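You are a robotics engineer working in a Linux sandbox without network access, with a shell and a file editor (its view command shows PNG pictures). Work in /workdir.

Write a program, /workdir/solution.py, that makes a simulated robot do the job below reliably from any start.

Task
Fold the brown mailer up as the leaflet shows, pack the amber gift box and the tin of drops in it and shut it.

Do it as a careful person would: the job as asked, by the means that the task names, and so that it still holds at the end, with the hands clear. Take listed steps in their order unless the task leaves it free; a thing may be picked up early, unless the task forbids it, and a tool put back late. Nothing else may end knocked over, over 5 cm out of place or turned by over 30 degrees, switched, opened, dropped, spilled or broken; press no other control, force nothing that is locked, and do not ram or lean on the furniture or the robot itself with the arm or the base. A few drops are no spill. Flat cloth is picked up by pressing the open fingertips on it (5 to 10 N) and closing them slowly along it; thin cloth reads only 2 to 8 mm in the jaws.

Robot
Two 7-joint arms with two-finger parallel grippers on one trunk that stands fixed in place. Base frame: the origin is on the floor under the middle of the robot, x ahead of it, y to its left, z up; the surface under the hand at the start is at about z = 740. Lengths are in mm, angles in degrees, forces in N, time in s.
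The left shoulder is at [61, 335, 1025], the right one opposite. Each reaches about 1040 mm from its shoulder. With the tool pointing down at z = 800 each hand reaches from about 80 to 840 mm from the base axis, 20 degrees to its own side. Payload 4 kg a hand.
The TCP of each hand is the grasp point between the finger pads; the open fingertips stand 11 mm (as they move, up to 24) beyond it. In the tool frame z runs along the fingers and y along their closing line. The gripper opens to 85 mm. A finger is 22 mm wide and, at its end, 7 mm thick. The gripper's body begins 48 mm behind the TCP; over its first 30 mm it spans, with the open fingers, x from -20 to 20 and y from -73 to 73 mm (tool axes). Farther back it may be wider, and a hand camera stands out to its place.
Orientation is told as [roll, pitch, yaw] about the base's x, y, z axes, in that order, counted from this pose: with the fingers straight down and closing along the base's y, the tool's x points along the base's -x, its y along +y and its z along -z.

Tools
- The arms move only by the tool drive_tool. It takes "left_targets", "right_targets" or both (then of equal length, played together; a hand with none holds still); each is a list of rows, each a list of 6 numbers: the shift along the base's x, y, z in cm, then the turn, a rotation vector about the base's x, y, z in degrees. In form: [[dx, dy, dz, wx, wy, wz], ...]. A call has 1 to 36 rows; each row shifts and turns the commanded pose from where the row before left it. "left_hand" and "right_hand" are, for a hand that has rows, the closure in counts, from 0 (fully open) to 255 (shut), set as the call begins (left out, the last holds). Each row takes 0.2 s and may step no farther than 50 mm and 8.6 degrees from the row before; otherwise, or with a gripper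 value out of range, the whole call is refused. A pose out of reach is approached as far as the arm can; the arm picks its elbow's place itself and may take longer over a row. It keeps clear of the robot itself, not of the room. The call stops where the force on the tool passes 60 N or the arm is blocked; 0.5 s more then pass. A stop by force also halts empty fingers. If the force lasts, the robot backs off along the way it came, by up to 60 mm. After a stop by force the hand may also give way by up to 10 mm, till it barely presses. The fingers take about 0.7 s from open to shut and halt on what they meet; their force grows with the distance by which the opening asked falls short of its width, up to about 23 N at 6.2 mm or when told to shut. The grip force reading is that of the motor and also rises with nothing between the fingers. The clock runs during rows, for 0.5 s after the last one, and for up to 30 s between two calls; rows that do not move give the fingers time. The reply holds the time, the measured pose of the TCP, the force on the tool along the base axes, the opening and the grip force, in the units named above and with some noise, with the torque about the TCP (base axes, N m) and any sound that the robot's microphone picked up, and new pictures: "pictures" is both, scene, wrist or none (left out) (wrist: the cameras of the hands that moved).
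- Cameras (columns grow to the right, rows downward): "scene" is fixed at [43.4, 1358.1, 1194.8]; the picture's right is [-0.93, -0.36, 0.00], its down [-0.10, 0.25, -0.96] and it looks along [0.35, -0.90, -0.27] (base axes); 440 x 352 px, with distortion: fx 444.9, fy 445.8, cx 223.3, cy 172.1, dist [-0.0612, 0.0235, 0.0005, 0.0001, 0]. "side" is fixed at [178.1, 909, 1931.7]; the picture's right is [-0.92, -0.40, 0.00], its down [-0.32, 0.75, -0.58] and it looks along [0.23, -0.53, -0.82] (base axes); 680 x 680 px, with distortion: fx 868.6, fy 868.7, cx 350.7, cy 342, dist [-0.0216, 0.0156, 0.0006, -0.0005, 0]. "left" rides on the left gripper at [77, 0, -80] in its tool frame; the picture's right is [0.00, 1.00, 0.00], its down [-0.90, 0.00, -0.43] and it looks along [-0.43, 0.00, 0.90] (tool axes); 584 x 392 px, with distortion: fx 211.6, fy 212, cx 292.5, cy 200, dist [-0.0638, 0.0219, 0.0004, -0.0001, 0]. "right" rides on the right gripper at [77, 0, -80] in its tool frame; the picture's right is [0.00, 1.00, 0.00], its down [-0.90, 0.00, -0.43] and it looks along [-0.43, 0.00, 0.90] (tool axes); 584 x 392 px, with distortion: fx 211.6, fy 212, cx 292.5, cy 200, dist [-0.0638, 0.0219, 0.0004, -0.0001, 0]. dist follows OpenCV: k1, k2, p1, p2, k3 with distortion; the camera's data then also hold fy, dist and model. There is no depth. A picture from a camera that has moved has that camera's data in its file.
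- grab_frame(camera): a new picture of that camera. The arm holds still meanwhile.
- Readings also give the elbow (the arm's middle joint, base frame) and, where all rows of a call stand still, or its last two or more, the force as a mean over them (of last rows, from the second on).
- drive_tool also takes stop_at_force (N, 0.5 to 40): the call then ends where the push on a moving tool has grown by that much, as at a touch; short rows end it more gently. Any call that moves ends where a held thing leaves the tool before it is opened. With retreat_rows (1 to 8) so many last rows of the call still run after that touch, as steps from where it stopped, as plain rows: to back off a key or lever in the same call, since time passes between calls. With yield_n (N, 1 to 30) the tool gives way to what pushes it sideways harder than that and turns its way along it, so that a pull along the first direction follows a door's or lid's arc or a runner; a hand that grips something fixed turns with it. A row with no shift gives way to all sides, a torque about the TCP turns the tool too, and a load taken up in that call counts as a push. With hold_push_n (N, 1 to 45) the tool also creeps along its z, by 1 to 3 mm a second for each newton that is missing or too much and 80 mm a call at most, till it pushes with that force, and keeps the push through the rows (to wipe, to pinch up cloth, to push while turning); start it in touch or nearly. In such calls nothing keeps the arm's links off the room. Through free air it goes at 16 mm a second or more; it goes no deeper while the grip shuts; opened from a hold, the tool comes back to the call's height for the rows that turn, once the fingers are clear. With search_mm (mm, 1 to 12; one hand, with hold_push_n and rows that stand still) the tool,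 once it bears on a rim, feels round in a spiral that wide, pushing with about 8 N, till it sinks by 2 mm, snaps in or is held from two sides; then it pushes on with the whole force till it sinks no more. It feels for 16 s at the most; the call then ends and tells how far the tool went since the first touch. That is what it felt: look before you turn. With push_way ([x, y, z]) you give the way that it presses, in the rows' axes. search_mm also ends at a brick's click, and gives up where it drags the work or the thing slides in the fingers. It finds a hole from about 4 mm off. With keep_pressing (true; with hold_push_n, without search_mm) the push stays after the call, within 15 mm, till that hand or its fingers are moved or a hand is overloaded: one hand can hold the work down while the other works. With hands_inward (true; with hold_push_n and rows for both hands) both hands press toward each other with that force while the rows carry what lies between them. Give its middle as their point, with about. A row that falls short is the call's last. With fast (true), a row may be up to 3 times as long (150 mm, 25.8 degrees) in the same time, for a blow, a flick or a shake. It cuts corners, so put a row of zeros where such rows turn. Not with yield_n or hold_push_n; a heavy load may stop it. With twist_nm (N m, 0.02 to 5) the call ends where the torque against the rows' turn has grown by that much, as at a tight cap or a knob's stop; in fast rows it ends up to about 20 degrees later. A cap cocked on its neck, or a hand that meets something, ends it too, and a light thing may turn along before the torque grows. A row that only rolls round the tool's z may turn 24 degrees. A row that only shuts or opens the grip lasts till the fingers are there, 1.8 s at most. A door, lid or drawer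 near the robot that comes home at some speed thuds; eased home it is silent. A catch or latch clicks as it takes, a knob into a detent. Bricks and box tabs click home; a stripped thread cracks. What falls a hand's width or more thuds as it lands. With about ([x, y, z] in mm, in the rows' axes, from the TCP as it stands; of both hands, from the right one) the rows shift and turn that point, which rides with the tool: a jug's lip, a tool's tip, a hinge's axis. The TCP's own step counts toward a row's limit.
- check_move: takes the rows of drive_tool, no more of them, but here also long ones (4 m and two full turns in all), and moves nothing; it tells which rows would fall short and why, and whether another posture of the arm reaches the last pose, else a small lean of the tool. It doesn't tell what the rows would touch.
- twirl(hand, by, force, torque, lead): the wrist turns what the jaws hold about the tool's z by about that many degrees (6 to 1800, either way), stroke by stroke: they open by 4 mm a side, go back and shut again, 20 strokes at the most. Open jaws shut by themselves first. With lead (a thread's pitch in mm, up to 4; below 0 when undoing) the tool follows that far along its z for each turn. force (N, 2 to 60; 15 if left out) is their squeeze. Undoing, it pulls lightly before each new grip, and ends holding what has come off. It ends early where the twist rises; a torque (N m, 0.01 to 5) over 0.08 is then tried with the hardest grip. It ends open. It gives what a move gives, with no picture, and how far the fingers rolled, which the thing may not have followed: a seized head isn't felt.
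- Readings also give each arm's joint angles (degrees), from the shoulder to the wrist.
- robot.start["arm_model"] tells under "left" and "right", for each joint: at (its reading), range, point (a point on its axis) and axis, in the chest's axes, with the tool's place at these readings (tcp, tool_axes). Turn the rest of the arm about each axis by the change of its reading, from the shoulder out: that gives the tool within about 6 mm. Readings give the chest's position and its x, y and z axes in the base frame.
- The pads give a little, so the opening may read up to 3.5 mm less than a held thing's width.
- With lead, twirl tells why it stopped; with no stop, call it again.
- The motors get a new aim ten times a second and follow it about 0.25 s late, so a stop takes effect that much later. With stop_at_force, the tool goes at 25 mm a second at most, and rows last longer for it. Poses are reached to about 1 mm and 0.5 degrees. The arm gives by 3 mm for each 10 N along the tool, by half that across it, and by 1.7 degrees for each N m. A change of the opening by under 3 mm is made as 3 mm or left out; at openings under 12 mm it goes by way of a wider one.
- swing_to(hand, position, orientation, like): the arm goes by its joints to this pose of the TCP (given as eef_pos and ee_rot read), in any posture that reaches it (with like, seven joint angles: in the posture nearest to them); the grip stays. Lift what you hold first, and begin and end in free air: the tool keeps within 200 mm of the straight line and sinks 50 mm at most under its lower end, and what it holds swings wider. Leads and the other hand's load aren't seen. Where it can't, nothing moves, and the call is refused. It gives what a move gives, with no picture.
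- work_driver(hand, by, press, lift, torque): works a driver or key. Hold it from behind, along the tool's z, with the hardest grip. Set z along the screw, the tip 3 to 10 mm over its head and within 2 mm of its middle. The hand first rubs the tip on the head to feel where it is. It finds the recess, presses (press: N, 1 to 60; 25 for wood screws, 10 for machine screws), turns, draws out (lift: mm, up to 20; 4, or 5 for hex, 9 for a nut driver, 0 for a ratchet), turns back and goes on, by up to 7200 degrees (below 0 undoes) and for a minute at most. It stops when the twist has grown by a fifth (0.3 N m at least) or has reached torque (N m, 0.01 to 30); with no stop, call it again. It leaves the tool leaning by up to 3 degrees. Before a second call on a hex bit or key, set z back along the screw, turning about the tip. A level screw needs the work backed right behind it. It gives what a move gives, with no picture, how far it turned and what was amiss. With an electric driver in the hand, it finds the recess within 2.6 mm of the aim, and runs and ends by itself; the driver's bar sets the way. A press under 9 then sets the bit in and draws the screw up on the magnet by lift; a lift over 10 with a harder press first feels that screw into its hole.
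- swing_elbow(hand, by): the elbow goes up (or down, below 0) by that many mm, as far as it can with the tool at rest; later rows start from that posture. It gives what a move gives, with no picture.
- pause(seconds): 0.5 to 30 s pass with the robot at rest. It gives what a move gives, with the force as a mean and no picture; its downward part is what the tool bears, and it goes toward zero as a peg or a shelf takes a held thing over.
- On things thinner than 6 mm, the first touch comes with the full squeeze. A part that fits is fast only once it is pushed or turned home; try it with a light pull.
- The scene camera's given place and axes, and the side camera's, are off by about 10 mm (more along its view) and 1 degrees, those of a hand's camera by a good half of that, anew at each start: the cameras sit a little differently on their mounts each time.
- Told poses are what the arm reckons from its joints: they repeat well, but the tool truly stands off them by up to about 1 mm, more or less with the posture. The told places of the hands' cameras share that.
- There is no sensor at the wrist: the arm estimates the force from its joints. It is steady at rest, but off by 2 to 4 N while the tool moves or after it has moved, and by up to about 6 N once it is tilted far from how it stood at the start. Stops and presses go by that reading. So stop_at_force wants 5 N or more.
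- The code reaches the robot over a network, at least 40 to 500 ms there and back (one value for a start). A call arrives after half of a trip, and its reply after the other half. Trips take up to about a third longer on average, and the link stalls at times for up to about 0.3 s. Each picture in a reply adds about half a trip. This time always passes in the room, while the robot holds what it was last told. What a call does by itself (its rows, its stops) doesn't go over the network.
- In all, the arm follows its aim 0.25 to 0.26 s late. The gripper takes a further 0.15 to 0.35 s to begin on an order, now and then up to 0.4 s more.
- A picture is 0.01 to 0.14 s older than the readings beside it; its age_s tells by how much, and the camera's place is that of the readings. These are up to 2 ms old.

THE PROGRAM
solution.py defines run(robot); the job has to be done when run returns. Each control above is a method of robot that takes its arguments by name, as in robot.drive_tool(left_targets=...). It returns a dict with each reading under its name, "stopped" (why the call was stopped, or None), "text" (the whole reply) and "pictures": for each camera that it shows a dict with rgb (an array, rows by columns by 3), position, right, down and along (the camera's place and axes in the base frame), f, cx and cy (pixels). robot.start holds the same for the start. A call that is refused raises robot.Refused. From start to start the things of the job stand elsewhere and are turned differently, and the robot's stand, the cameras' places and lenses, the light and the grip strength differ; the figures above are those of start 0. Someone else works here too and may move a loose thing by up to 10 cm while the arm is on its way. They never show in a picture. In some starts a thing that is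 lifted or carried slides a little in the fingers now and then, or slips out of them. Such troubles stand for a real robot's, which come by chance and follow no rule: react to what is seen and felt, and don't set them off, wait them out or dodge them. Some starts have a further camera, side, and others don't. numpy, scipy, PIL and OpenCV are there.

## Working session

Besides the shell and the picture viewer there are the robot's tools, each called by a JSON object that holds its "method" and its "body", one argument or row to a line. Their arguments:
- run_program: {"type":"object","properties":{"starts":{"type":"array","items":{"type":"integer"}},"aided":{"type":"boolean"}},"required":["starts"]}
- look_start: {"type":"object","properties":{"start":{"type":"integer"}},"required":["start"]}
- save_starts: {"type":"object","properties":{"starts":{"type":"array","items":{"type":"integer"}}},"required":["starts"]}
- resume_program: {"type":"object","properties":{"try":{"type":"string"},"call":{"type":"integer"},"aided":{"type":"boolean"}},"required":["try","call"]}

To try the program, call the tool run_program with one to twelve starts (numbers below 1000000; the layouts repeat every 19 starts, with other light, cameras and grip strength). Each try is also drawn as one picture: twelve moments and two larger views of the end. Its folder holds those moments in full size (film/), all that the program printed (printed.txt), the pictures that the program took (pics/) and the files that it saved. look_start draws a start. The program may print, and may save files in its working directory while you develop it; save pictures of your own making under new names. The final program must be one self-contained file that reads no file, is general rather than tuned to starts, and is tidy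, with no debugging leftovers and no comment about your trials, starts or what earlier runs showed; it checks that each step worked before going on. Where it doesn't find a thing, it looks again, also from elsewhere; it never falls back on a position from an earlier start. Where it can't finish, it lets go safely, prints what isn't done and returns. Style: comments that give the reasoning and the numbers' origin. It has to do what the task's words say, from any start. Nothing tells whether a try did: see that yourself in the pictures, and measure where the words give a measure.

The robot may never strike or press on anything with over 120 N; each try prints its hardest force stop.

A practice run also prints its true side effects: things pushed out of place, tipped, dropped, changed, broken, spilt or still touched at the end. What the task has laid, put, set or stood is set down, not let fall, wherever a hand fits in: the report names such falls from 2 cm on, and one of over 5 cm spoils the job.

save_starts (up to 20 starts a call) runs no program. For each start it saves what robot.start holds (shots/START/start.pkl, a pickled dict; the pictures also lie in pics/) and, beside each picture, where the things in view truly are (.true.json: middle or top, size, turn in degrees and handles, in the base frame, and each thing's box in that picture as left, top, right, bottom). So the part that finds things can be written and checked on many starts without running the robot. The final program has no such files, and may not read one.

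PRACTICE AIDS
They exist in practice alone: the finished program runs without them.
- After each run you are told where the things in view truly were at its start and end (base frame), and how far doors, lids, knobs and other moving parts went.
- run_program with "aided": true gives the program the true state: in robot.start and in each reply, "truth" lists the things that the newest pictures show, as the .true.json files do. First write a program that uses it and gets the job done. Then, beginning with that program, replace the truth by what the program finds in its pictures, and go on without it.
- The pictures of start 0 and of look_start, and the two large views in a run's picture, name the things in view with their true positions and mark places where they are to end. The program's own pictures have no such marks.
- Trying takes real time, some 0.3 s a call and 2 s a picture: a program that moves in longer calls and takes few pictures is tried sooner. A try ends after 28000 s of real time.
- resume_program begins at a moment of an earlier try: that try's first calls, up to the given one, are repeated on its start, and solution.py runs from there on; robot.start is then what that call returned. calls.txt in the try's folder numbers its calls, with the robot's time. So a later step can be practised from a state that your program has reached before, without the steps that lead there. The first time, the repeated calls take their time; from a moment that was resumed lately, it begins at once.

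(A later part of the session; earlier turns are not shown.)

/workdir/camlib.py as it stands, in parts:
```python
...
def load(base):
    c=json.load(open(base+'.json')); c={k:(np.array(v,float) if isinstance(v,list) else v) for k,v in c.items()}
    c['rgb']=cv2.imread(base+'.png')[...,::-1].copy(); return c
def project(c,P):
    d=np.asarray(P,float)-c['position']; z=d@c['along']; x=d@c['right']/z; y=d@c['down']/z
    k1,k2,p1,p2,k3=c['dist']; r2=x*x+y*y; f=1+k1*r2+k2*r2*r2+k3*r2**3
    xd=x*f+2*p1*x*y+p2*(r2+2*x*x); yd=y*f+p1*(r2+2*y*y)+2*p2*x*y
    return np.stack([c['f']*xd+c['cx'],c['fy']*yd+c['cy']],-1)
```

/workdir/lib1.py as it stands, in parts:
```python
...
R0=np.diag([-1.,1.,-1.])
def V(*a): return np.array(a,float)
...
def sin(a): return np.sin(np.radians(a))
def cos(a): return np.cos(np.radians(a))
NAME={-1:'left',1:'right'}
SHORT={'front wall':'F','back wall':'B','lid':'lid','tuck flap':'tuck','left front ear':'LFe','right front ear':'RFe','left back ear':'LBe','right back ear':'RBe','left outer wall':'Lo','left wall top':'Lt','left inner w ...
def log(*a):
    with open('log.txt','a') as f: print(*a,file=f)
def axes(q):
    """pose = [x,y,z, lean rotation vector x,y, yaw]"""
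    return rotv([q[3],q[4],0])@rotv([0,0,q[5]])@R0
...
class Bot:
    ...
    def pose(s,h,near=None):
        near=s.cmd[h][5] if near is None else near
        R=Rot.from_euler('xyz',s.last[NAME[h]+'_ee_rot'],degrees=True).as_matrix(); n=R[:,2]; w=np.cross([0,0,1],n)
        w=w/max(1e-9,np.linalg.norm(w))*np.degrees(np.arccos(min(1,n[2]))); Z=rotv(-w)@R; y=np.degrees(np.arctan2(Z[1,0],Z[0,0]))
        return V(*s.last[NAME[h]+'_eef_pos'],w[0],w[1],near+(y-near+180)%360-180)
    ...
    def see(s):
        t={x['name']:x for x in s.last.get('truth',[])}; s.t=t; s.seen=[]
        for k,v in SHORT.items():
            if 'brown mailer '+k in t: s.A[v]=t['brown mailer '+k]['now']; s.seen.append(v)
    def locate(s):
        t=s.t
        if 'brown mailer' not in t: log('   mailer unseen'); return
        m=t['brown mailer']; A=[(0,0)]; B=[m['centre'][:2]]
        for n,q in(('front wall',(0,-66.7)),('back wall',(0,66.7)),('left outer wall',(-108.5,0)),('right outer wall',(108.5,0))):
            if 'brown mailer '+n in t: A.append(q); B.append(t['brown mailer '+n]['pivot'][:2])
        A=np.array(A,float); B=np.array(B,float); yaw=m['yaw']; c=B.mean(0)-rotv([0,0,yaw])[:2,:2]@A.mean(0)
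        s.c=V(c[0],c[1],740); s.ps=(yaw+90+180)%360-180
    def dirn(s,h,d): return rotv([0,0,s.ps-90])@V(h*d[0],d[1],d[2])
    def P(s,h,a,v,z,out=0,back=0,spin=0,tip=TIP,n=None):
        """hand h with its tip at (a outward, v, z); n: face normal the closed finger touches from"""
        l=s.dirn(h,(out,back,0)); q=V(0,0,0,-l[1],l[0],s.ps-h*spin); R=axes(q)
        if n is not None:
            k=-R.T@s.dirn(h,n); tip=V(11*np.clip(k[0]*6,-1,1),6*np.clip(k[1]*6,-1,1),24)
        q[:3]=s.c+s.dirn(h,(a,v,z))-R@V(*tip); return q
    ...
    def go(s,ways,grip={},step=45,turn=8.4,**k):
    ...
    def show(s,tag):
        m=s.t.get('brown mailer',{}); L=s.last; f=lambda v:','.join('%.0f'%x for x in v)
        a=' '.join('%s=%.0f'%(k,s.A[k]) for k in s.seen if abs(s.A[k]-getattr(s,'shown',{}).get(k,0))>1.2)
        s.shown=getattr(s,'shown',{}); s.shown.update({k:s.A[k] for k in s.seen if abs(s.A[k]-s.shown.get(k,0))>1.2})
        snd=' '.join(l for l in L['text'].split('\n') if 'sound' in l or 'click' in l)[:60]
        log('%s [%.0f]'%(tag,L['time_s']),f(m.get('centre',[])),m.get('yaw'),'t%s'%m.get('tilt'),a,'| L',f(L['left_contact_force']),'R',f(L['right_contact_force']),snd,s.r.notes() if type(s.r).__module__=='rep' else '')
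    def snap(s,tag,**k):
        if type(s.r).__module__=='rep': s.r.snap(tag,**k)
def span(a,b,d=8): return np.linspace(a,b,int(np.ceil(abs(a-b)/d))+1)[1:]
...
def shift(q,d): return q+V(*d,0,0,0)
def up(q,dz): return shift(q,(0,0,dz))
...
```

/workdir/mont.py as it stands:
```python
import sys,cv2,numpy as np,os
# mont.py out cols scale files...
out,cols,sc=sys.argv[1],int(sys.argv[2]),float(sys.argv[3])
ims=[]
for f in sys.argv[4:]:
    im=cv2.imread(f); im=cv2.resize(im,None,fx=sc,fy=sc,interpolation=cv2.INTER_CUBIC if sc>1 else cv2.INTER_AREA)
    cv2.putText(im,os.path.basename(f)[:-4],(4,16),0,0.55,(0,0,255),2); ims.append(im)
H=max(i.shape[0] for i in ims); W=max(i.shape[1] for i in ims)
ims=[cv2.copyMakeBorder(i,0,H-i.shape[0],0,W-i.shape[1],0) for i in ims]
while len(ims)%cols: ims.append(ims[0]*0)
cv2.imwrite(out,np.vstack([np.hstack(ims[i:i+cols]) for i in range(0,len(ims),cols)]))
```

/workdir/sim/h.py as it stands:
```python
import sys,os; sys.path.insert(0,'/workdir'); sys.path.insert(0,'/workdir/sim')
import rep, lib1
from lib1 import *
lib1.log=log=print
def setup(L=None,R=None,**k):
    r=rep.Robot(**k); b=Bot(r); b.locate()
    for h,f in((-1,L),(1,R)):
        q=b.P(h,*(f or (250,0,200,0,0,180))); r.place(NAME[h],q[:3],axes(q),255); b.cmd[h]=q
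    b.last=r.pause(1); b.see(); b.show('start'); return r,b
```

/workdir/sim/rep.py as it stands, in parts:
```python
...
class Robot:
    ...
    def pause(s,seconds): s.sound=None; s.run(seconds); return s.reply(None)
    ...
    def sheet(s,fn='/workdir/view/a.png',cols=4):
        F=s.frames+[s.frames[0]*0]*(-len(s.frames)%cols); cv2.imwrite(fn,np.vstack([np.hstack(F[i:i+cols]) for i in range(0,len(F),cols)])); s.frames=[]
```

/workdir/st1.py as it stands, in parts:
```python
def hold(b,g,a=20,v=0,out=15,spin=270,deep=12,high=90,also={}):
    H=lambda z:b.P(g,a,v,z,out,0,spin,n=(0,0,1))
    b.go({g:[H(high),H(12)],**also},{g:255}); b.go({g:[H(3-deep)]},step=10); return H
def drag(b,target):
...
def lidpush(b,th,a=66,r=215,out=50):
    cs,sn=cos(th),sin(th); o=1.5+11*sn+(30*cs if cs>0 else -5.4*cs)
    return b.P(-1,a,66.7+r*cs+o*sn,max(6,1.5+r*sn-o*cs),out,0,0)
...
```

```bash
cd /workdir && cat >> lib1.py <<'E'
def unit(v): return v/np.linalg.norm(v)
def posture(h,q,sw):
    """joint angles for pose q with the elbow swung outward by sw"""
    R=axes(q); t=R[:,2]; S=V(61,-h*335,1025); W=q[:3]-310*t; d=min(np.linalg.norm(W-S),733); n=unit(W-S)
    a=(421**2-314**2+d*d)/2/d; e=unit(V(0,0,1)-n*n[2]); u=unit(a*n+np.sqrt(421**2-a*a)*(cos(sw)*e+sin(sw)*h*np.cross(n,e))); f=unit(d*n-421*u)
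    a2,a4,a6=unit(np.cross(V(0,0,1),u)),unit(np.cross(u,f)),unit(np.cross(f,t))
    bend=lambda a,b:np.degrees(np.arccos(np.clip(a@b,-1,1)))
    roll=lambda a,b,k:h*np.degrees(np.arctan2(np.cross(a,b)@k,a@b))
    return [float(x) for x in(h*np.degrees(np.arctan2(u[1],u[0])),bend(u,V(0,0,1)),roll(a2,a4,u),bend(u,f),roll(a4,a6,f),bend(f,t),roll(np.cross(t,a6),R[:,0],t))]
E
cat > /tmp/t.py <<'E'
import sys; sys.path.insert(0,'/workdir')
from lib1 import *
for l in open('/workdir/runs/018_start5/jl.txt').readlines()[::9]:
    x=l.split('|'); 
    for h,k in((-1,1),(1,5)):
        J,E,p,r=[np.array(eval(y),float) for y in x[k:k+4]]
        class B: last={NAME[h]+'_ee_rot':r,NAME[h]+'_eef_pos':p}
        q=Bot.pose(B,h,0)
        best=min(range(-80,90),key=lambda s:abs(posture(h,q,s)[0]-J[0])+abs(posture(h,q,s)[1]-J[1]))
        print(h,best,np.round(posture(h,q,best)).astype(int),J.astype(int))
E
python3 /tmp/t.py; python3 -c "
import pickle;s=pickle.load(open('/workdir/shots/5/start.pkl','rb'));print([j['range'] for j in s['arm_model']['left']['joints']] if 'joints' in s['arm_model']['left'] else s['arm_model']['left'])"
```

```text
-1 8 [  15   32   15  112  -13   38 -101] [ 15  32 -13 112  11  37 104]
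1 14 [  -8   31   27  117  -23   37 -107] [ -8  32 -24 116  20  36 111]
-1 16 [  10   48   21   67  -17   68 -130] [ 10  48 -20  67  16  67 131]
1 24 [  17   47   34  106  -32   28 -113] [ 17  47 -31 105  29  27 117]
-1 77 [ -29   84   78   62  -31   62 -165] [-28  84 -74  60  26  62 169]
1 23 [  17   47   32  105  -30   28 -115] [ 17  47 -31 105  29  27 116]
-1 14 [   0   31   26  116  -22   37 -102] [  0  32 -25 116  21  37 104]
1 3 [  15   28    6  120   -5   33 -112] [ 15  28  -4 120   3  32 115]
-1 16 [  -1   41   25  102  -23   43 -104] [  0  41 -23 101  22  42 106]
1 4 [  11   39    6  101   -6   40 -119] [ 11  39  -6 101   6  40 120]
-1 41 [ -6  54  53  96 -30  50  54] [ -5  54 -51  95  28  49 -51]
1 36 [  -8   55   46  102  -36   31 -131] [ -8  55 -44 100  32  30 136]
-1 9 [ 14  39  14 116 -10  25 122] [  14   39  -12  116    7   24 -117]
1 32 [   1   53   42   99  -36   34 -121] [  1  53 -39  98  33  33 124]
-1 27 [-11  51  36 107  15   9  80] [-11  51 -34 106 -24  10 -72]
1 32 [   1   53   42   99  -36   34 -121] [  1  53 -39  98  34  32 124]
-1 83 [ -15   82   87   97  -79   71 -102] [-14  82 -85  95  79  70 103]
1 -25 [  7  70 -27  61  61  90  62] [  7  70  28  61 -62  91 -61]
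-1 89 [ -59   76  101  101  -51   77 -119] [ -56   82 -105  100   57   82  116]
1 41 [ -5  47  60 103 -45  53 164] [  -4   47  -56  102 -136  -52   18]
-1 80 [ -14   69   94   91  -69   93 -104] [-13  69 -91  90  68  90 105]
1 36 [  0  48  51 106 -47  45 166] [   0   49  -49  106 -134  -43   16]
-1 79 [ -12   75   88   95  -75   86 -100] [-11  75 -85  93  75  84 101]
1 36 [  0  48  51 106 -47  45 166] [   0   49  -49  106 -134  -43   16]
{'at': [-4.65, 28.76, -34.24, 85.23, 16.69, 71.03, 148.34], 'range': [[-175.0, 175.0], [-126.0, 126.0], [-175.0, 175.0], [2.0, 145.0], [-175.0, 175.0], [-117.0, 117.0], [-175.0, 175.0]], 'point': [[60.0, 330.0, -128.4], [59.6, 335.4, 0.0], [159.9, 349.9, 184.4], [258.1, 352.6, 370.6], [423.2, 243.5, 304.9], [508.4, 190.7, 270.6], [508.7, 190.5, 103.2]], 'axis': [[0.0, 0.0, -1.0], [-0.081, 0.9967, 0.0], [0.4796, 0.039, 0.8766], [0.4247, 0.8639, -0.2708], [0.8051, -0.4972, -0.3234], [0.5257, 0.8506, 0.0011], [0.002, 0.0001, -1.0]], 'slides': [False, False, False, False, False, False, False], 'tcp': [508.9, 190.5, -38.9], 'tool_axes': [[-1.0, 0.001, -0.002], [0.001, 1.0, 0.0001], [0.002, 0.0001, -1.0]]}
```

```bash
cd /workdir && sed -i "s/roll=lambda a,b,k:h\*/roll=lambda a,b,k:-h*/" lib1.py && cat >> lib1.py <<'E'
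def swing(b,h,q,sw=25):
    if type(b.r).__module__=='rep': return b.go({h:[up(b.cmd[h],max(0,q[2]-b.cmd[h][2])),q]},fast=True)
    rpy=Rot.from_matrix(axes(q)@R0).as_euler('xyz',degrees=True)
    try: b.last=b.r.swing_to(hand=NAME[h],position=q[:3].tolist(),orientation=rpy.tolist(),like=posture(h,q,sw))
    except b.r.Refused as e: log('   swing refused',str(e)[:200]); return b.go({h:[q]})
    b.see(); b.cmd[h]=q.copy(); d=b.pose(h)-q
    print('swing',h,np.round(posture(h,q,sw)),np.round(b.last[NAME[h]+'_joint angles']),d.round(1),file=open('jl.txt','a')); return True
E
cat > st2.py <<'E'
def back_flat(b):
    h,g=-1,1; B=b.A['B']
    o=lambda t:50-max(0,t-90)*.6
    b.go({h:[lidpush(b,x,out=o(x)) for x in span(B-8,143)]}); b.show('B143')
    def E(t,r): return b.P(h,40,66.7+r*cos(t)+1.5*sin(t),1.5+r*sin(t)-1.5*cos(t),10,12,0,n=(0,sin(t),-cos(t)))
    b.go({h:[E(138,190),E(133,100),E(130,55)]}); b.show('slid')
    t0=130
    for t in(140,150,160,170,178):
        b.go({h:[E(x,55) for x in span(t0,t)]},pictures='both' if t==178 else 'none'); b.show('B%d'%t); t0=t
    b.go({h:[E(150,55),E(130,55),E(133,100),E(138,190),lidpush(b,135,out=o(135))]+[lidpush(b,x,out=o(x)) for x in span(135,70,12)]+[lidpush(b,68,190),b.P(h,260,100,150,15,0,20)]}); b.go({g:[up(b.cmd[g],60)]}); b.show('B rest')
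def front2(b):
    h,g=-1,1; b.locate(); B=b.A['B']+.7*b.A['lid']
    def K(t): return b.P(g,45,66.7+190*cos(t)-1.5*sin(t),1.5+190*sin(t)+1.5*cos(t),10,-10,0,tip=(-11,0,24))
    def E(t,a=42):
        back=np.interp(t,[30,80],[-32,-18]); over=np.interp(t,[25,60,100],[20,18,14])
        if t<=100: return b.P(h,a,-66.7-68.6*cos(t)-1.5*sin(t),1.5+68.6*sin(t)-1.5*cos(t),0,back,180,tip=(11,0,24-over))
        return b.P(h,a,-66.7-54*cos(t)-1.5*sin(t),1.5+54*sin(t)-1.5*cos(t),0,back,180,n=(0,-sin(t),-cos(t)))
    u=E(28); fw=b.dirn(h,(0,-1,0))
    b.go({g:[b.P(g,230,0,200,10,0,0),K(B+14)],h:[up(b.cmd[h],100)]},fast=True)
    swing(b,h,up(shift(u,30*fw),100),45)
    b.go({g:[K(t) for t in span(B+14,B-26)]}); b.show('seesaw'); b.snap('seesaw',az=110)
    b.go({h:[shift(u,30*fw),u]}); b.show('under'); b.snap('under',az=110)
    b.go({g:[K(t) for t in span(B-26,B+14)]}); b.show('rest')
    hold(b,g,70,10,20,0,high=60); b.show('held'); b.snap('held',az=110)
    for t0,t in((28,50),(50,90),(90,125),(125,140),(140,150),(150,160),(160,170),(170,178),(178,95)):
        if t==150: b.go({g:[up(b.cmd[g],90)]})
        b.go({h:[E(x) for x in span(t0,t)]},pictures='both' if t==178 else 'none'); b.show('F%d'%t)
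        if t==140: b.snap('F140',az=110)
    b.go({h:[E(x) for x in span(95,68,15)]+[up(shift(E(68),15*fw),60)]}); b.show('F rest')
E
cat > main2.py <<'E'
def run(robot):
    t0=time.time(); b=Bot(robot)
    for k in SHORT.values(): b.A.setdefault(k,0)
    try:
        b.locate(); b.A['B']=25
        back_flat(b); drag(b,V(500,0))
        if b.A['B']>95 or b.A['B']<55: b.A['B']=70
        front2(b)
    except Exception as e:
        import traceback; log(traceback.format_exc()[-600:])
    log('real',time.time()-t0,'sim',b.last['time_s'])
E
./mk st1.py st2.py < main2.py
```

```text
(no output)
```

{"method": "resume_program", "body": {
  "try": "018_start5",
  "call": 24,
  "aided": true
}}

```text
start 5: the program ran to its end; ended at 104 s after 32 calls; force stops 0; side effects: none; picture: runs/019_start5/film.png
truly, at the start (base frame, mm): brown mailer middle [431.0, -50.0, 741.0], turned -89.0 degrees; amber gift box middle [655.0, 203.0, 751.0], turned -127.0 degrees; brown mailer inside top [435.0, -50.0, 743.0], turned -89.0 degrees; tin of drops middle [607.0, -255.0, 750.0], turned -81.0 degrees; brown mailer left inner wall middle [427.0, 167.0, 741.0], turned to 0.0 degrees (shut 90.0, open 0.0); brown mailer right back ear middle [533.0, -183.0, 741.0], turned to 0.0 degrees (shut 90.0, open 0.0); brown mailer right inner wall middle [435.0, -266.0, 741.0], turned to 0.0 degrees (shut 90.0, open 0.0); brown mailer left wall top middle [427.0, 130.0, 741.0], turned to 0.0 degrees (shut 90.0, open 0.0); brown mailer left back ear middle [527.0, 87.0, 741.0], turned to 0.0 degrees (shut 90.0, open 0.0); brown mailer right wall top middle [434.0, -230.0, 741.0], turned to 0.0 degrees (shut 90.0, open 0.0); brown mailer left outer wall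 middle [428.0, 93.0, 741.0], turned to 0.0 degrees (shut 90.0, open 0.0); brown mailer right lid wing middle [634.0, -168.0, 741.0], turned to 0.0 degrees (shut 90.0, open 0.0); brown mailer right outer wall middle [434.0, -192.0, 741.0], turned to 0.0 degrees (shut 90.0, open 0.0); brown mailer left lid wing middle [629.0, 77.0, 741.0], turned to 0.0 degrees (shut 90.0, open 0.0); brown mailer left front ear middle [329.0, 83.0, 741.0], turned to -0.0 degrees (shut 90.0, open 0.0); brown mailer right front ear middle [334.0, -187.0, 741.0], turned to -0.0 degrees (shut 90.0, open 0.0)
truly, at the end (base frame, mm): brown mailer middle [505.0, -2.0, 741.0], turned -89.0 degrees; amber gift box middle [660.0, 156.0, 751.0], turned -128.0 degrees; brown mailer inside top [509.0, -2.0, 743.0], turned -89.0 degrees; tin of drops middle [607.0, -255.0, 750.0], turned -81.0 degrees; brown mailer right outer wall middle [508.0, -145.0, 742.0], turned to 0.0 degrees (shut 90.0, open 0.0); brown mailer right back ear middle [592.0, -135.0, 770.0], turned to -8.1 degrees (shut 90.0, open 0.0); brown mailer back wall middle [585.0, 0.0, 773.0], turned to 66.2 degrees (shut 90.0, open 0.0); brown mailer right lid wing middle [621.0, -122.0, 867.0], turned to -0.0 degrees (shut 90.0, open 0.0); brown mailer front wall middle [404.0, -5.0, 742.0], turned to 1.0 degrees (shut 90.0, open 0.0); brown mailer right wall top middle [509.0, -182.0, 742.0], turned to -0.1 degrees (shut 90.0, open 0.0); brown mailer right front ear middle [409.0, -140.0, 742.0], turned to 0.7 degrees (shut 90.0, open 0.0); brown mailer lid middle [618.0, 1.0, 866.0], turned to 6.6 degrees (shut 90.0, open 0.0); brown mailer left front ear middle [402.0, 130.0, 742.0], turned to 0.1 degrees (shut 90.0, open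 0.0); brown mailer right inner wall middle [510.0, -219.0, 742.0], turned to 0.1 degrees (shut 90.0, open 0.0); brown mailer tuck flap middle [645.0, 2.0, 957.0], turned to 1.0 degrees (shut 90.0, open 0.0); brown mailer left outer wall middle [501.0, 140.0, 742.0], turned to 0.0 degrees (shut 90.0, open 0.0)
truly, parts that move: brown mailer left inner wall turns from 90 (shut) to 0 (open) degrees: 0 at the start, 0 to 0.1 on the way, 0.1 at the end; brown mailer right back ear turns from 90 (shut) to 0 (open) degrees: 0 at the start, -28.6 to 0 on the way, -8.1 at the end; brown mailer right inner wall turns from 90 (shut) to 0 (open) degrees: 0 at the start, 0 to 0.4 on the way, 0.1 at the end; brown mailer left wall top turns from 90 (shut) to 0 (open) degrees: 0 at the start, -0.1 to 0 on the way, -0.1 at the end; brown mailer left back ear turns from 90 (shut) to 0 (open) degrees: 0 at the start, -28.6 to 0 on the way, -8.2 at the end; brown mailer right wall top turns from 90 (shut) to 0 (open) degrees: 0 at the start, -0.4 to 0 on the way, -0.1 at the end; brown mailer left outer wall turns from 90 (shut) to 0 (open) degrees: 0 at the start, 0 to 0.2 on the way, 0 at the end; brown mailer right lid wing turns from 90 (shut) to 0 (open) degrees: 0 at the start, 0 to 0 on the way, -0 at the end
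```

```bash
cd /workdir && ./lg; grep swing runs/019*/jl.txt
```

```text
== /workdir/runs/019_start5
B143 [43] 413,-3,741 -93.0 t0 lid=17 tuck=1 RFe=1 | L 1,-1,3 R -4,1,27  
slid [45] 413,-3,741 -93.0 t0 B=129 lid=8 | L 2,1,2 R -4,0,27  
B140 [46] 413,-3,741 -93.0 t0 B=136 | L 6,1,4 R -4,0,27  
B150 [47] 413,-3,741 -93.0 t0 B=140 LBe=-5 RBe=-5 | L 8,4,13 R -4,0,27  
B160 [48] 413,-3,741 -93.0 t0 B=144 LBe=-12 RBe=-12 | L 12,4,21 R -4,0,27  
B170 [49] 407,-3,741 -91.0 t0 B=147 LBe=-21 RBe=-21 | L 17,4,30 R -3,-1,26  
B178 [50] 399,-4,741 -89.0 t0 B=150 LBe=-29 RBe=-29 | L 13,5,35 R -3,-3,26  
B rest [58] 398,-4,741 -89.0 t0 B=83 LBe=-12 RBe=-12 | L 0,-2,1 R 1,-0,-3  
drag [64] 487,-1,741 -88.0 t0  | L 0,-0,-0 R 0,1,-1  
seesaw [83] 492,-1,747 -88.0 t5 B=64 lid=6 LBe=-8 RBe=-8 | L -2,-1,-1 R -0,1,-1  
under [84] 503,-2,748 -88.0 t5  | L -2,-2,-2 R -0,1,-0  
rest [86] 503,-2,747 -88.0 t5  | L -3,-2,-1 R -1,1,-1  
held [89] 505,-2,741 -89.0 t0 B=66 | L -3,-2,-1 R -9,-9,43  
F50 [90] 505,-2,741 -89.0 t0  | L -2,-1,-0 R -9,-9,43  
F90 [92] 505,-2,741 -88.0 t0  | L -1,-0,-0 R -9,-9,43  
F125 [94] 505,-2,741 -88.0 t0  | L -2,-0,0 R -9,-9,43  
F140 [95] 505,-2,741 -88.0 t0  | L -2,-1,1 R -9,-9,43  
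F150 [97] 505,-2,741 -89.0 t0  | L -0,-1,1 R 0,-0,-1  
F160 [98] 505,-2,741 -89.0 t0  | L -2,-1,0 R 0,-0,-1  
F170 [99] 505,-2,741 -89.0 t0  | L -1,-0,-1 R 0,-0,-1  
F178 [100] 505,-2,741 -89.0 t0  | L -1,-0,0 R 1,-0,-1  
F95 [102] 505,-2,741 -89.0 t0  | L -0,-1,-0 R 0,-0,-1  
F rest [104] 505,-2,741 -89.0 t0  | L -1,-1,-1 R 0,-0,-1  
real 292.2612190246582 sim 103.8
swing -1 [  26.   45.  -72.  128.   79.   78. -146.] [  27.   44.  -67.  127.   80.   74. -145.] [ 0.4  0.3  0.  -0.   0.2 -0.3]
```

```bash
cd /workdir && cat camlib.py; python3 mont.py view/a.png 2 1.0 shots/5/pics/000_side.png shots/5/pics/000_scene.png shots/5/pics/000_left.png shots/5/pics/000_right.png; ls shots/5/pics
```

```text
import numpy as np,cv2,json
def load(base):
    c=json.load(open(base+'.json')); c={k:(np.array(v,float) if isinstance(v,list) else v) for k,v in c.items()}
    c['rgb']=cv2.imread(base+'.png')[...,::-1].copy(); return c
def project(c,P):
    d=np.asarray(P,float)-c['position']; z=d@c['along']; x=d@c['right']/z; y=d@c['down']/z
    k1,k2,p1,p2,k3=c['dist']; r2=x*x+y*y; f=1+k1*r2+k2*r2*r2+k3*r2**3
    xd=x*f+2*p1*x*y+p2*(r2+2*x*x); yd=y*f+p1*(r2+2*y*y)+2*p2*x*y
    return np.stack([c['f']*xd+c['cx'],c['fy']*yd+c['cy']],-1)
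000_left.json
000_left.png
000_left.true.json
000_right.json
000_right.png
000_right.true.json
000_scene.json
000_scene.png
000_scene.true.json
000_side.json
000_side.png
000_side.true.json
```

View /workdir/view/a.png

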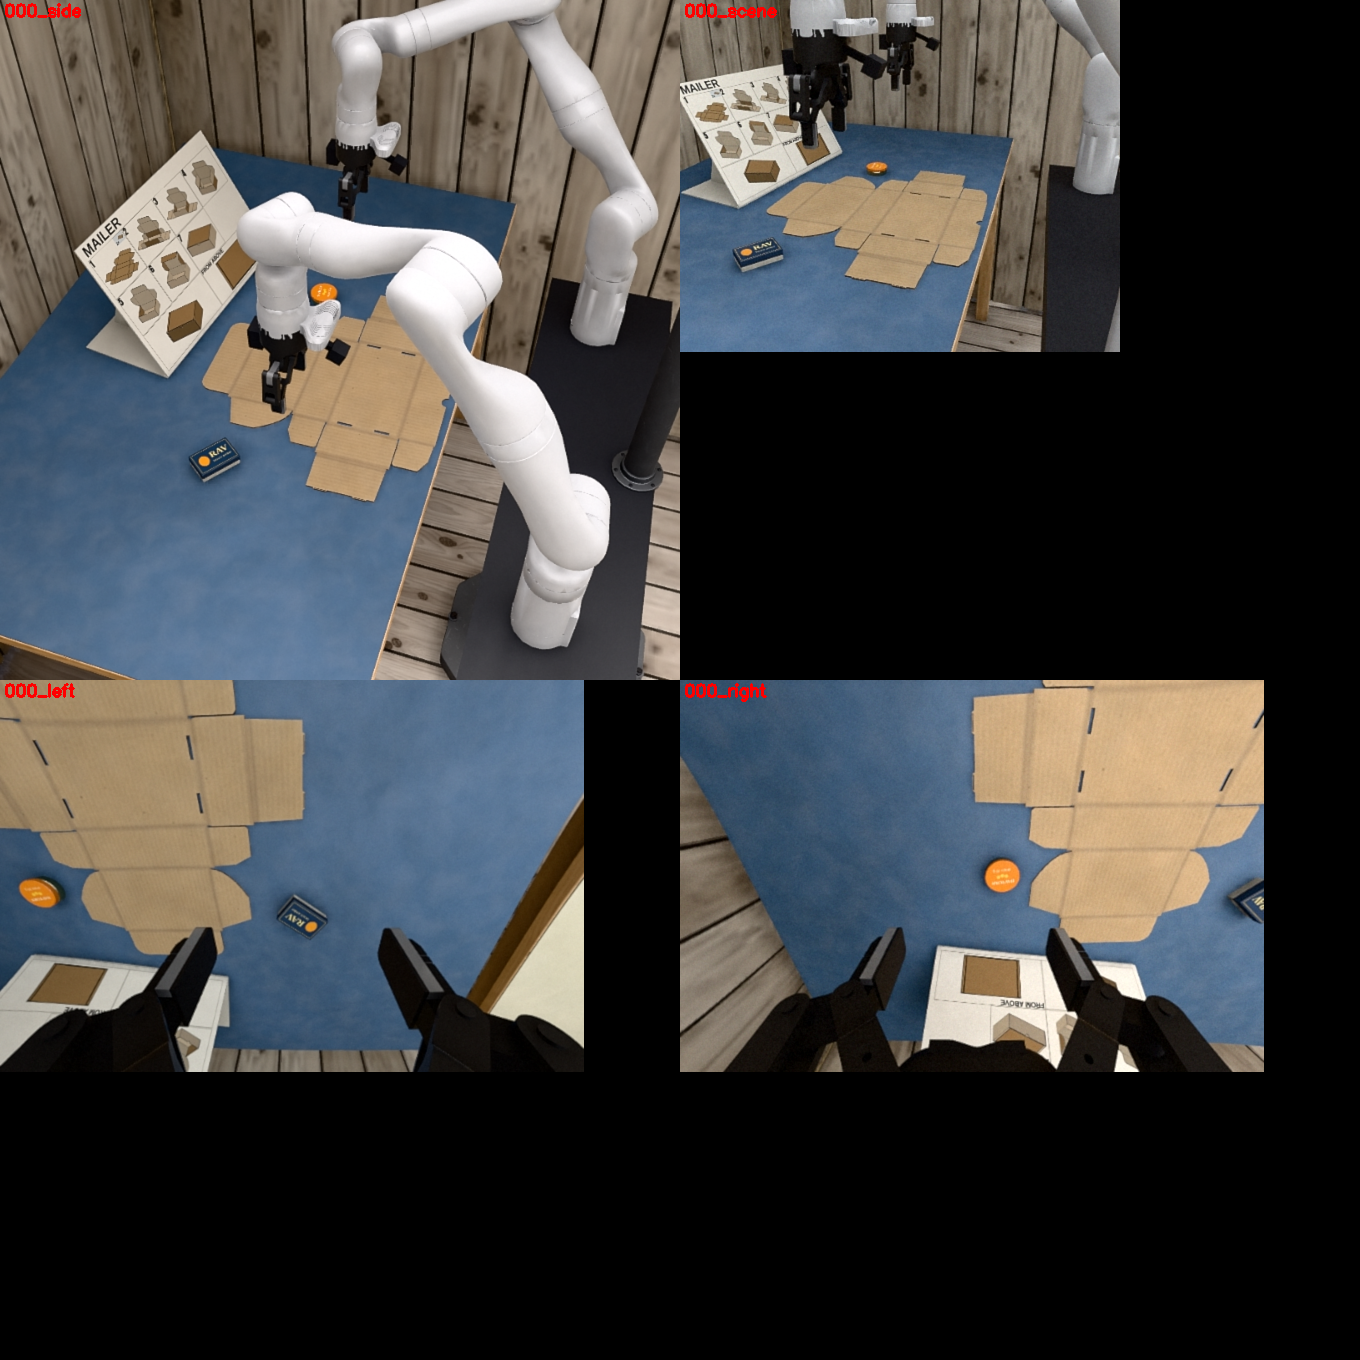

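```bash
cd /workdir && cat > /tmp/t.py <<'E'
import sys; sys.path.insert(0,'/workdir')
from camlib import *
from scipy.optimize import least_squares
a=load('/workdir/shots/5/pics/000_side'); b=load('/workdir/shots/5/pics/000_scene')
def tri(p,q): r=least_squares(lambda X:np.r_[project(a,X)-p,project(b,X)-q],[800,0,800.]); return r.x.round(),r.fun.round(1)
print(tri((167,376),(59,207))); print(tri((201,131),(102,64)))
r=least_squares(lambda X:project(b,[*X,740])-(163,154),[800,0.]); print(r.x)
E
python3 /tmp/t.py
```

```text
(array([826.,  47., 754.]), array([-1.5,  0.9,  1.8, -0.7]))
(array([ 924., -368., 1018.]), array([-8.8,  2.7, 12.8, -2.8]))
[ 792.76746748 -388.97658367]
```

```bash
cd /workdir && sed -n '24,42p' runs/019_start5/calls.txt; cut -d'|' -f1,4,5,8,9 runs/019_start5/jl.txt | sed -n '8,20p'; python3 mont.py view/a.png 4 0.75 runs/019_start5/film/*.png
```

```text
24 39.0 s drive_tool
25 42.8 s drive_tool
26 44.9 s drive_tool
27 45.9 s drive_tool
28 46.9 s drive_tool
29 47.9 s drive_tool
30 48.9 s drive_tool
31 49.7 s drive_tool
32 56.0 s drive_tool
33 57.7 s drive_tool
34 59.3 s drive_tool
35 60.3 s drive_tool
36 61.3 s drive_tool
37 63.1 s drive_tool
38 63.9 s drive_tool
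39 66.6 s drive_tool
40 80.3 s swing_to
41 82.7 s drive_tool
42 84.1 s drive_tool
56.0|[528, 259, 913]|[-14, 5, 16]|[408, -206, 766]|[14, 0, -2]
57.7|[528, 259, 913]|[-14, 5, 16]|[407, -206, 816]|[14, 0, -2]
59.3|[395, 209, 823]|[0, 0, 41]|[402, -218, 814]|[0, 0, -39]
60.3|[395, 208, 776]|[0, 0, 41]|[401, -218, 767]|[0, 0, -39]
61.3|[395, 208, 766]|[0, 0, 41]|[401, -218, 766]|[0, 0, -39]
63.1|[507, 212, 767]|[0, 0, 40]|[503, -212, 766]|[0, 0, -40]
63.9|[509, 213, 804]|[0, 0, 40]|[507, -214, 792]|[0, 0, -40]
66.6|[509, 212, 904]|[0, 0, 40]|[495, -52, 937]|[10, -9, 1]
swing -1 [  26.   45.  -72.  128.   79.   78. -146.] [  27.   44.  -67.  127.   80.   74. -145.] [ 0.4  0.3  0.  -0.   0.2 -0.3]
82.7|[316, 36, 870]|[0, 32, -178]|[624, -47, 923]|[10, -9, 1]
84.1|[346, 36, 770]|[0, 32, -178]|[624, -47, 923]|[10, -10, 1]
86.4|[346, 36, 770]|[0, 32, -178]|[494, -51, 937]|[10, -9, 1]
88.0|[346, 36, 770]|[0, 32, -178]|[498, -75, 767]|[20, 1, 2]
```

View /workdir/view/a.png

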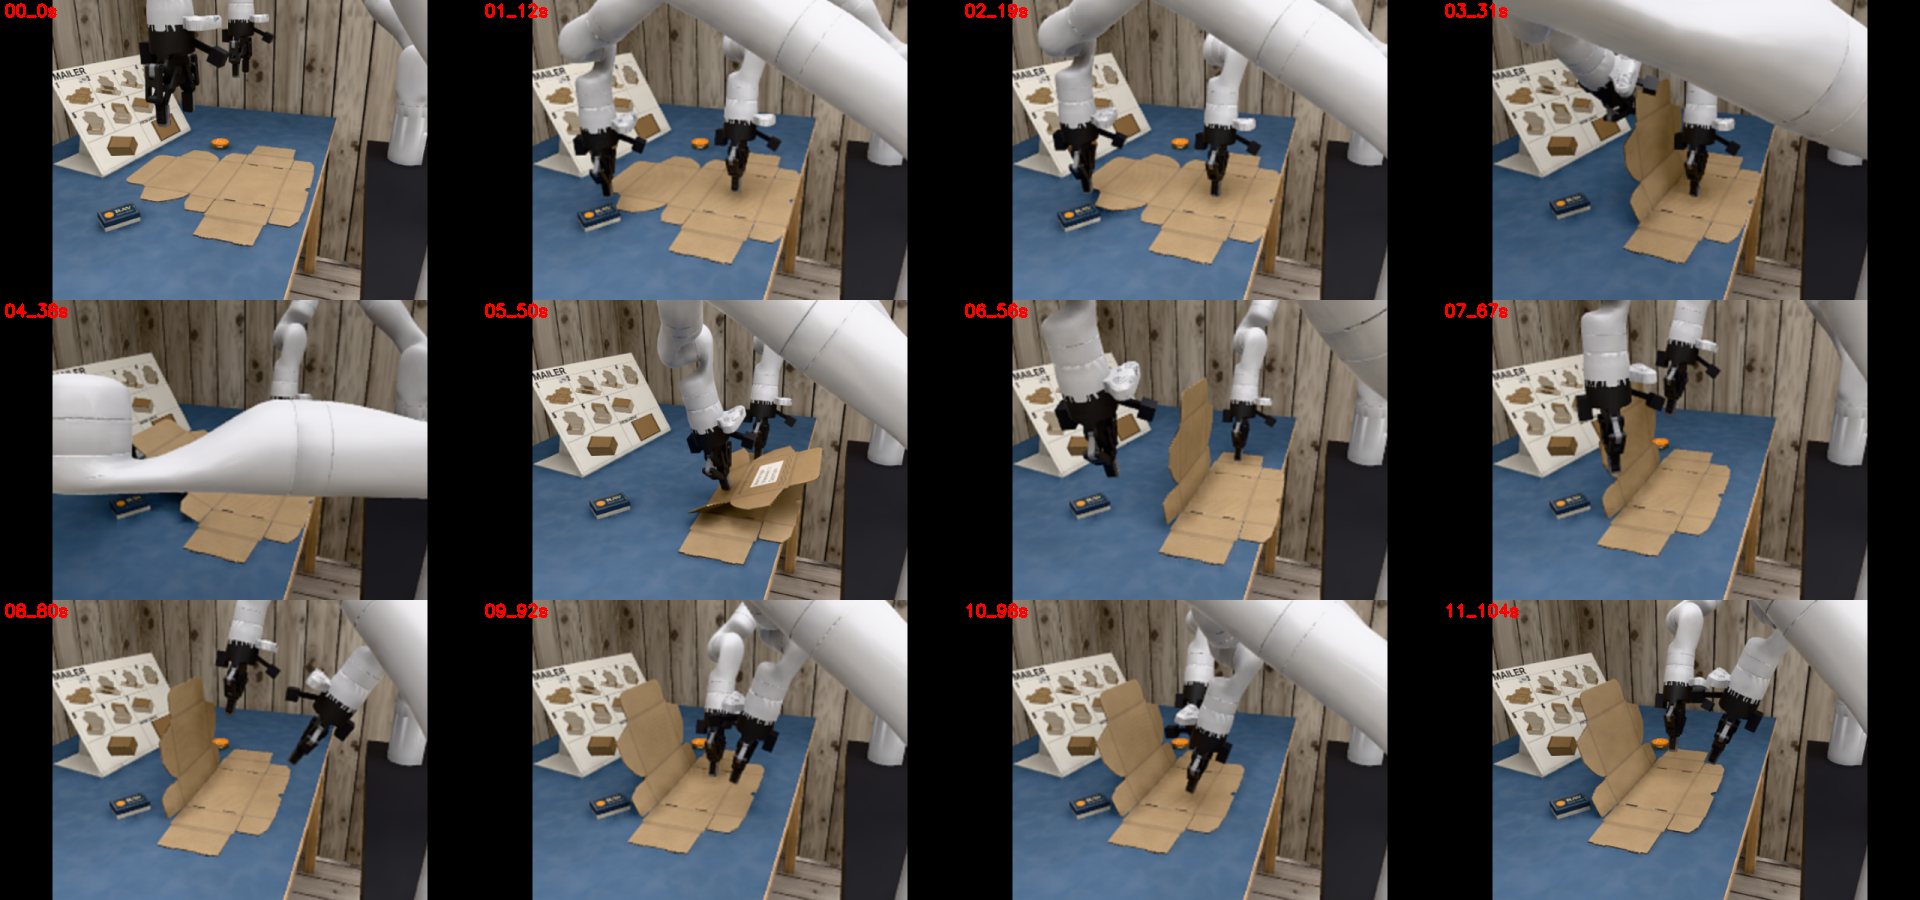

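```bash
cd /workdir && cat > st2.py <<'E'
def face(b,h,a,hinge,t,r,out,back,spin=0,over=0):
    """closed finger on the outer face of the front (hinge=-1) or back (+1) wall at fold angle t, r from the crease"""
    v=hinge*(66.7+r*cos(t)+1.5*sin(t)); z=1.5+r*sin(t)-1.5*cos(t)
    if over: return b.P(h,a,v,z,out,back,spin,tip=(hinge*11,0,24-over))
    return b.P(h,a,v,z,out,back,spin,n=(0,hinge*sin(t),-cos(t)))
def front3(b,top=146):
    h,g=-1,1; b.locate()
    def K(t): return b.P(g,45,66.7+175*cos(t)-1.5*sin(t),1.5+175*sin(t)+1.5*cos(t),10,min(-10,75-t-15),0,tip=(-11,0,24))
    def E(t):
        back=np.interp(t,[36,80],[-30,-15])
        return face(b,h,42,-1,t,68.6,5,back,over=np.interp(t,[36,60,100],[30,20,14])) if t<=100 else face(b,h,42,-1,t,54,5,back)
    u=E(36); fw=b.dirn(h,(0,-1,0)); pre=shift(u,30*fw)
    b.go({g:[b.P(g,230,-10,200,10,0,0),K(104)],h:[up(b.cmd[h],100),b.P(h,100,-90,150,0,-10,0)]},fast=True)
    swing(b,h,up(pre,90),40)
    b.go({g:[K(t) for t in span(104,40)]}); b.show('seesaw'); b.snap('seesaw',az=110)
    b.go({h:[pre,u]}); b.show('under'); b.snap('under',az=110)
    b.go({g:[K(t) for t in span(40,92)]}); b.show('rest')
    hold(b,g,70,10,20,0,high=70); b.show('held'); b.snap('held',az=110)
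    for t0,t in((36,90),(90,135),(135,top),(top,top+10),(top+10,95)):
        if t==top: b.go({g:[up(b.cmd[g],90)]})
        b.go({h:[E(x) for x in span(t0,t)]}); b.show('F%d'%t)
        if t==135: b.snap('F140',az=110)
    b.go({h:[E(x) for x in span(95,68,15)]+[up(shift(E(68),15*fw),70)]}); b.show('F rest')
def repush(b,top):
    h=-1; o=lambda t:50-max(0,t-90)*.6
    b.go({h:[lidpush(b,55,190),lidpush(b,55)]+[lidpush(b,x,out=o(x)) for x in span(55,top)]}); b.show('B%d'%top)
    b.go({h:[lidpush(b,x,out=o(x)) for x in span(top,60)]+[lidpush(b,58,190)]}); b.show('B rest')
E
cat > main2.py <<'E'
def run(robot):
    t0=time.time(); b=Bot(robot)
    for k in SHORT.values(): b.A.setdefault(k,0)
    try:
        front3(b)
        b.last=robot.pause(seconds=8); b.see(); b.show('pause')
        b.go({-1:[b.P(-1,260,0,170,15,0,0)],1:[b.P(1,205,0,100,15,0,0)]},fast=True); b.locate(); b.show('out')
        hold(b,1,205,0,14,0,high=30,also={-1:[b.P(-1,260,150,190,40,0,0)]})
        for t in (92,120): repush(b,t)
        b.go({-1:[b.P(-1,260,100,190,30,0,0),b.P(-1,260,0,170,15,0,0)],1:[up(b.cmd[1],80)]},pictures='both'); b.show('end')
    except Exception as e:
        import traceback; log(traceback.format_exc()[-600:])
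    log('real',time.time()-t0,'sim',b.last['time_s'])
E
cat > sim/t1.py <<'E'
from h import *
exec(open('/workdir/st1.py').read()); exec(open('/workdir/st2.py').read())
r,b=setup((212,0,60,0,0,40),(212,0,60,0,0,40),pose=(450,0,-90),angles={'B':(80,150)},limit=178)
front3(b); r.sheet()
E
cd sim && python3 t1.py
```

```text
start [1] 450,0,741 -90.0 t0 B=80 | L -0,0,-0 R 0,0,-0  
seesaw [6] 493,-0,804 -89.9 t69 B=75 | L -0,-0,0 R 0,-0,0  R:padm~lid:0
under [7] 506,-0,807 -89.9 t80 B=80 | L 0,0,0 R 0,-0,-0  
rest [9] 498,-0,805 -89.9 t73 B=74 | L 0,0,-0 R 0,-0,0  
held [12] 469,-2,741 -98.8 t0 F=10 B=80 | L -4,2,-5 R 2,-2,33  F~L:knucklem:5 F~L:padm:8 L:padp~table:2
F90 [14] 471,-1,741 -99.5 t0 F=66 | L -5,-0,0 R 2,-1,33  F~L:padm:8
F135 [15] 472,-1,741 -99.7 t0 F=102 | L -6,0,4 R 2,-0,33  F~L:padm:7
F146 [17] 526,-19,741 -109.3 t0 F=54 | L 0,0,0 R 0,0,0  
F156 [18] 526,-19,741 -109.3 t0  | L 0,0,0 R -0,0,-0  
F95 [20] 526,-19,741 -109.3 t0  | L -0,-0,-0 R -0,-0,-0  
F rest [22] 526,-19,741 -109.3 t0  | L 0,-0,0 R 0,-0,-0  
```

View /workdir/view/a.png

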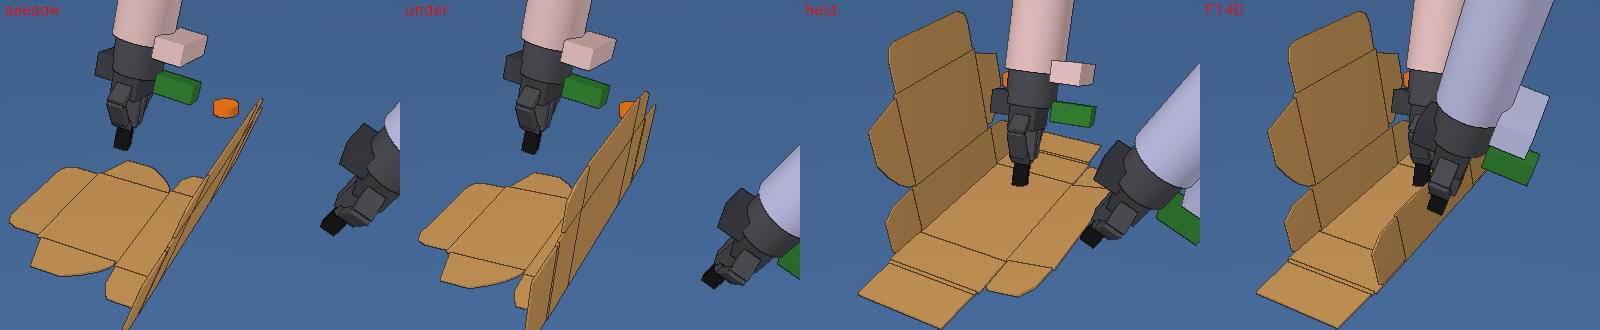

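```bash
cd /workdir && sed -i 's/span(104,40)/span(104,48)/; s/span(40,92)/span(48,92)/; s/u=E(36)/u=E(32)/; s/((36,90),/((32,90),/; s/\[36,80\]/[32,80]/; s/\[36,60,100\],\[30,20,14\]/[32,60,100],[27,20,14]/' st2.py && sed -i "s/(80,150)/(70,132)/" sim/t1.py && (cd sim; python3 t1.py) && ./mk st1.py st2.py < main2.py
```

```text
start [1] 450,0,741 -90.0 t0 B=68 | L -0,0,-0 R 0,0,-0  
seesaw [6] 452,-0,759 -89.9 t15 B=63 | L 0,0,0 R -0,0,0  R:padm~lid:0
under [7] 453,-0,760 -90.0 t16  | L -0,0,0 R -0,0,0  R:padm~lid:0 F~L:knucklem:0
rest [9] 453,-0,760 -90.2 t16 B=66 | L -0,0,0 R -0,0,-0  F~L:knucklem:0
held [11] 459,-0,741 -93.6 t0 F=20 B=68 | L -4,2,-2 R 2,-1,33  F~L:knucklem:0 F~L:padm:6 L:padp~table:4 RBe~Ro:2
F90 [13] 460,0,741 -93.9 t0 F=78 | L -5,-1,-0 R 2,-0,33  F~L:padm:5
F135 [15] 460,0,741 -94.0 t0 F=121 | L -4,-0,5 R 1,-0,33  F~L:padm:6 F~L:padp:2
F146 [17] 509,-6,741 -98.3 t0 F=67 | L -0,-0,-0 R 0,0,0  F~L:padm:4
F156 [18] 509,-6,741 -98.4 t0 F=68 | L -6,1,15 R -0,0,-0  F~L:padm:0 F~L:followm:16
F95 [20] 509,-6,741 -98.4 t0 F=65 | L -0,-0,-0 R -0,0,-0  F~L:followm:7 F~L:padm:0
F rest [21] 509,-6,741 -98.4 t0  | L 0,-0,0 R 0,0,-0  
```

{"method": "resume_program", "body": {
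  "try": "019_start5",
  "call": 38,
  "aided": true
}}

```text
start 5: the program ran to its end; ended at 124 s after 23 calls; force stops 0; side effects: none; picture: runs/020_start5/film.png
truly, at the start (base frame, mm): brown mailer middle [431.0, -50.0, 741.0], turned -89.0 degrees; amber gift box middle [655.0, 203.0, 751.0], turned -127.0 degrees; brown mailer inside top [435.0, -50.0, 743.0], turned -89.0 degrees; tin of drops middle [607.0, -255.0, 750.0], turned -81.0 degrees; brown mailer left inner wall middle [427.0, 167.0, 741.0], turned to 0.0 degrees (shut 90.0, open 0.0); brown mailer right back ear middle [533.0, -183.0, 741.0], turned to 0.0 degrees (shut 90.0, open 0.0); brown mailer right inner wall middle [435.0, -266.0, 741.0], turned to 0.0 degrees (shut 90.0, open 0.0); brown mailer left wall top middle [427.0, 130.0, 741.0], turned to 0.0 degrees (shut 90.0, open 0.0); brown mailer left back ear middle [527.0, 87.0, 741.0], turned to 0.0 degrees (shut 90.0, open 0.0); brown mailer right wall top middle [434.0, -230.0, 741.0], turned to 0.0 degrees (shut 90.0, open 0.0); brown mailer left outer wall middle [428.0, 93.0, 741.0], turned to 0.0 degrees (shut 90.0, open 0.0); brown mailer right lid wing middle [634.0, -168.0, 741.0], turned to 0.0 degrees (shut 90.0, open 0.0); brown mailer right outer wall middle [434.0, -192.0, 741.0], turned to 0.0 degrees (shut 90.0, open 0.0); brown mailer left lid wing middle [629.0, 77.0, 741.0], turned to 0.0 degrees (shut 90.0, open 0.0); brown mailer left front ear middle [329.0, 83.0, 741.0], turned to -0.0 degrees (shut 90.0, open 0.0); brown mailer right front ear middle [334.0, -187.0, 741.0], turned to -0.0 degrees (shut 90.0, open 0.0)
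truly, at the end (base frame, mm): brown mailer middle [561.0, -6.0, 742.0], turned -99.0 degrees; amber gift box middle [699.0, 151.0, 751.0], turned -99.0 degrees; brown mailer inside top [565.0, -7.0, 743.0], turned -99.0 degrees; tin of drops middle [612.0, -256.0, 750.0], turned -79.0 degrees; brown mailer right inner wall middle [529.0, -220.0, 742.0], turned to 0.4 degrees (shut 90.0, open 0.0); brown mailer right wall top middle [534.0, -184.0, 742.0], turned to 0.4 degrees (shut 90.0, open 0.0); brown mailer right outer wall middle [540.0, -147.0, 742.0], turned to -0.4 degrees (shut 90.0, open 0.0); brown mailer right front ear middle [455.0, -126.0, 767.0], turned to 0.7 degrees (shut 90.0, open 0.0); brown mailer right back ear middle [627.0, -152.0, 768.0], turned to -7.7 degrees (shut 90.0, open 0.0); brown mailer right lid wing middle [674.0, -147.0, 858.0], turned to -0.0 degrees (shut 90.0, open 0.0); brown mailer left inner wall middle [594.0, 208.0, 742.0], turned to 0.1 degrees (shut 90.0, open 0.0); brown mailer left lid wing middle [711.0, 96.0, 858.0], turned to 1.2 degrees (shut 90.0, open 0.0); brown mailer left wall top middle [589.0, 172.0, 742.0], turned to -0.1 degrees (shut 90.0, open 0.0); brown mailer left back ear middle [667.0, 114.0, 768.0], turned to -5.4 degrees (shut 90.0, open 0.0); brown mailer left outer wall middle [583.0, 135.0, 742.0], turned to 0.3 degrees (shut 90.0, open 0.0); brown mailer left front ear middle [495.0, 141.0, 767.0], turned to 0.1 degrees (shut 90.0, open 0.0)
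truly, parts that move: brown mailer left inner wall turns from 90 (shut) to 0 (open) degrees: 0 at the start, 0 to 0.1 on the way, 0.1 at the end; brown mailer right back ear turns from 90 (shut) to 0 (open) degrees: 0 at the start, -28.6 to 0 on the way, -7.7 at the end; brown mailer right inner wall turns from 90 (shut) to 0 (open) degrees: 0 at the start, 0 to 0.5 on the way, 0.4 at the end; brown mailer left wall top turns from 90 (shut) to 0 (open) degrees: 0 at the start, -0.1 to 0 on the way, -0.1 at the end; brown mailer left back ear turns from 90 (shut) to 0 (open) degrees: 0 at the start, -28.6 to 0 on the way, -5.4 at the end; brown mailer right wall top turns from 90 (shut) to 0 (open) degrees: 0 at the start, -0.4 to 0.4 on the way, 0.4 at the end; brown mailer left outer wall turns from 90 (shut) to 0 (open) degrees: 0 at the start, 0 to 0.3 on the way, 0.3 at the end; brown mailer right lid wing turns from 90 (shut) to 0 (open) degrees: 0 at the start, 0 to 0 on the way, -0 at the end
```

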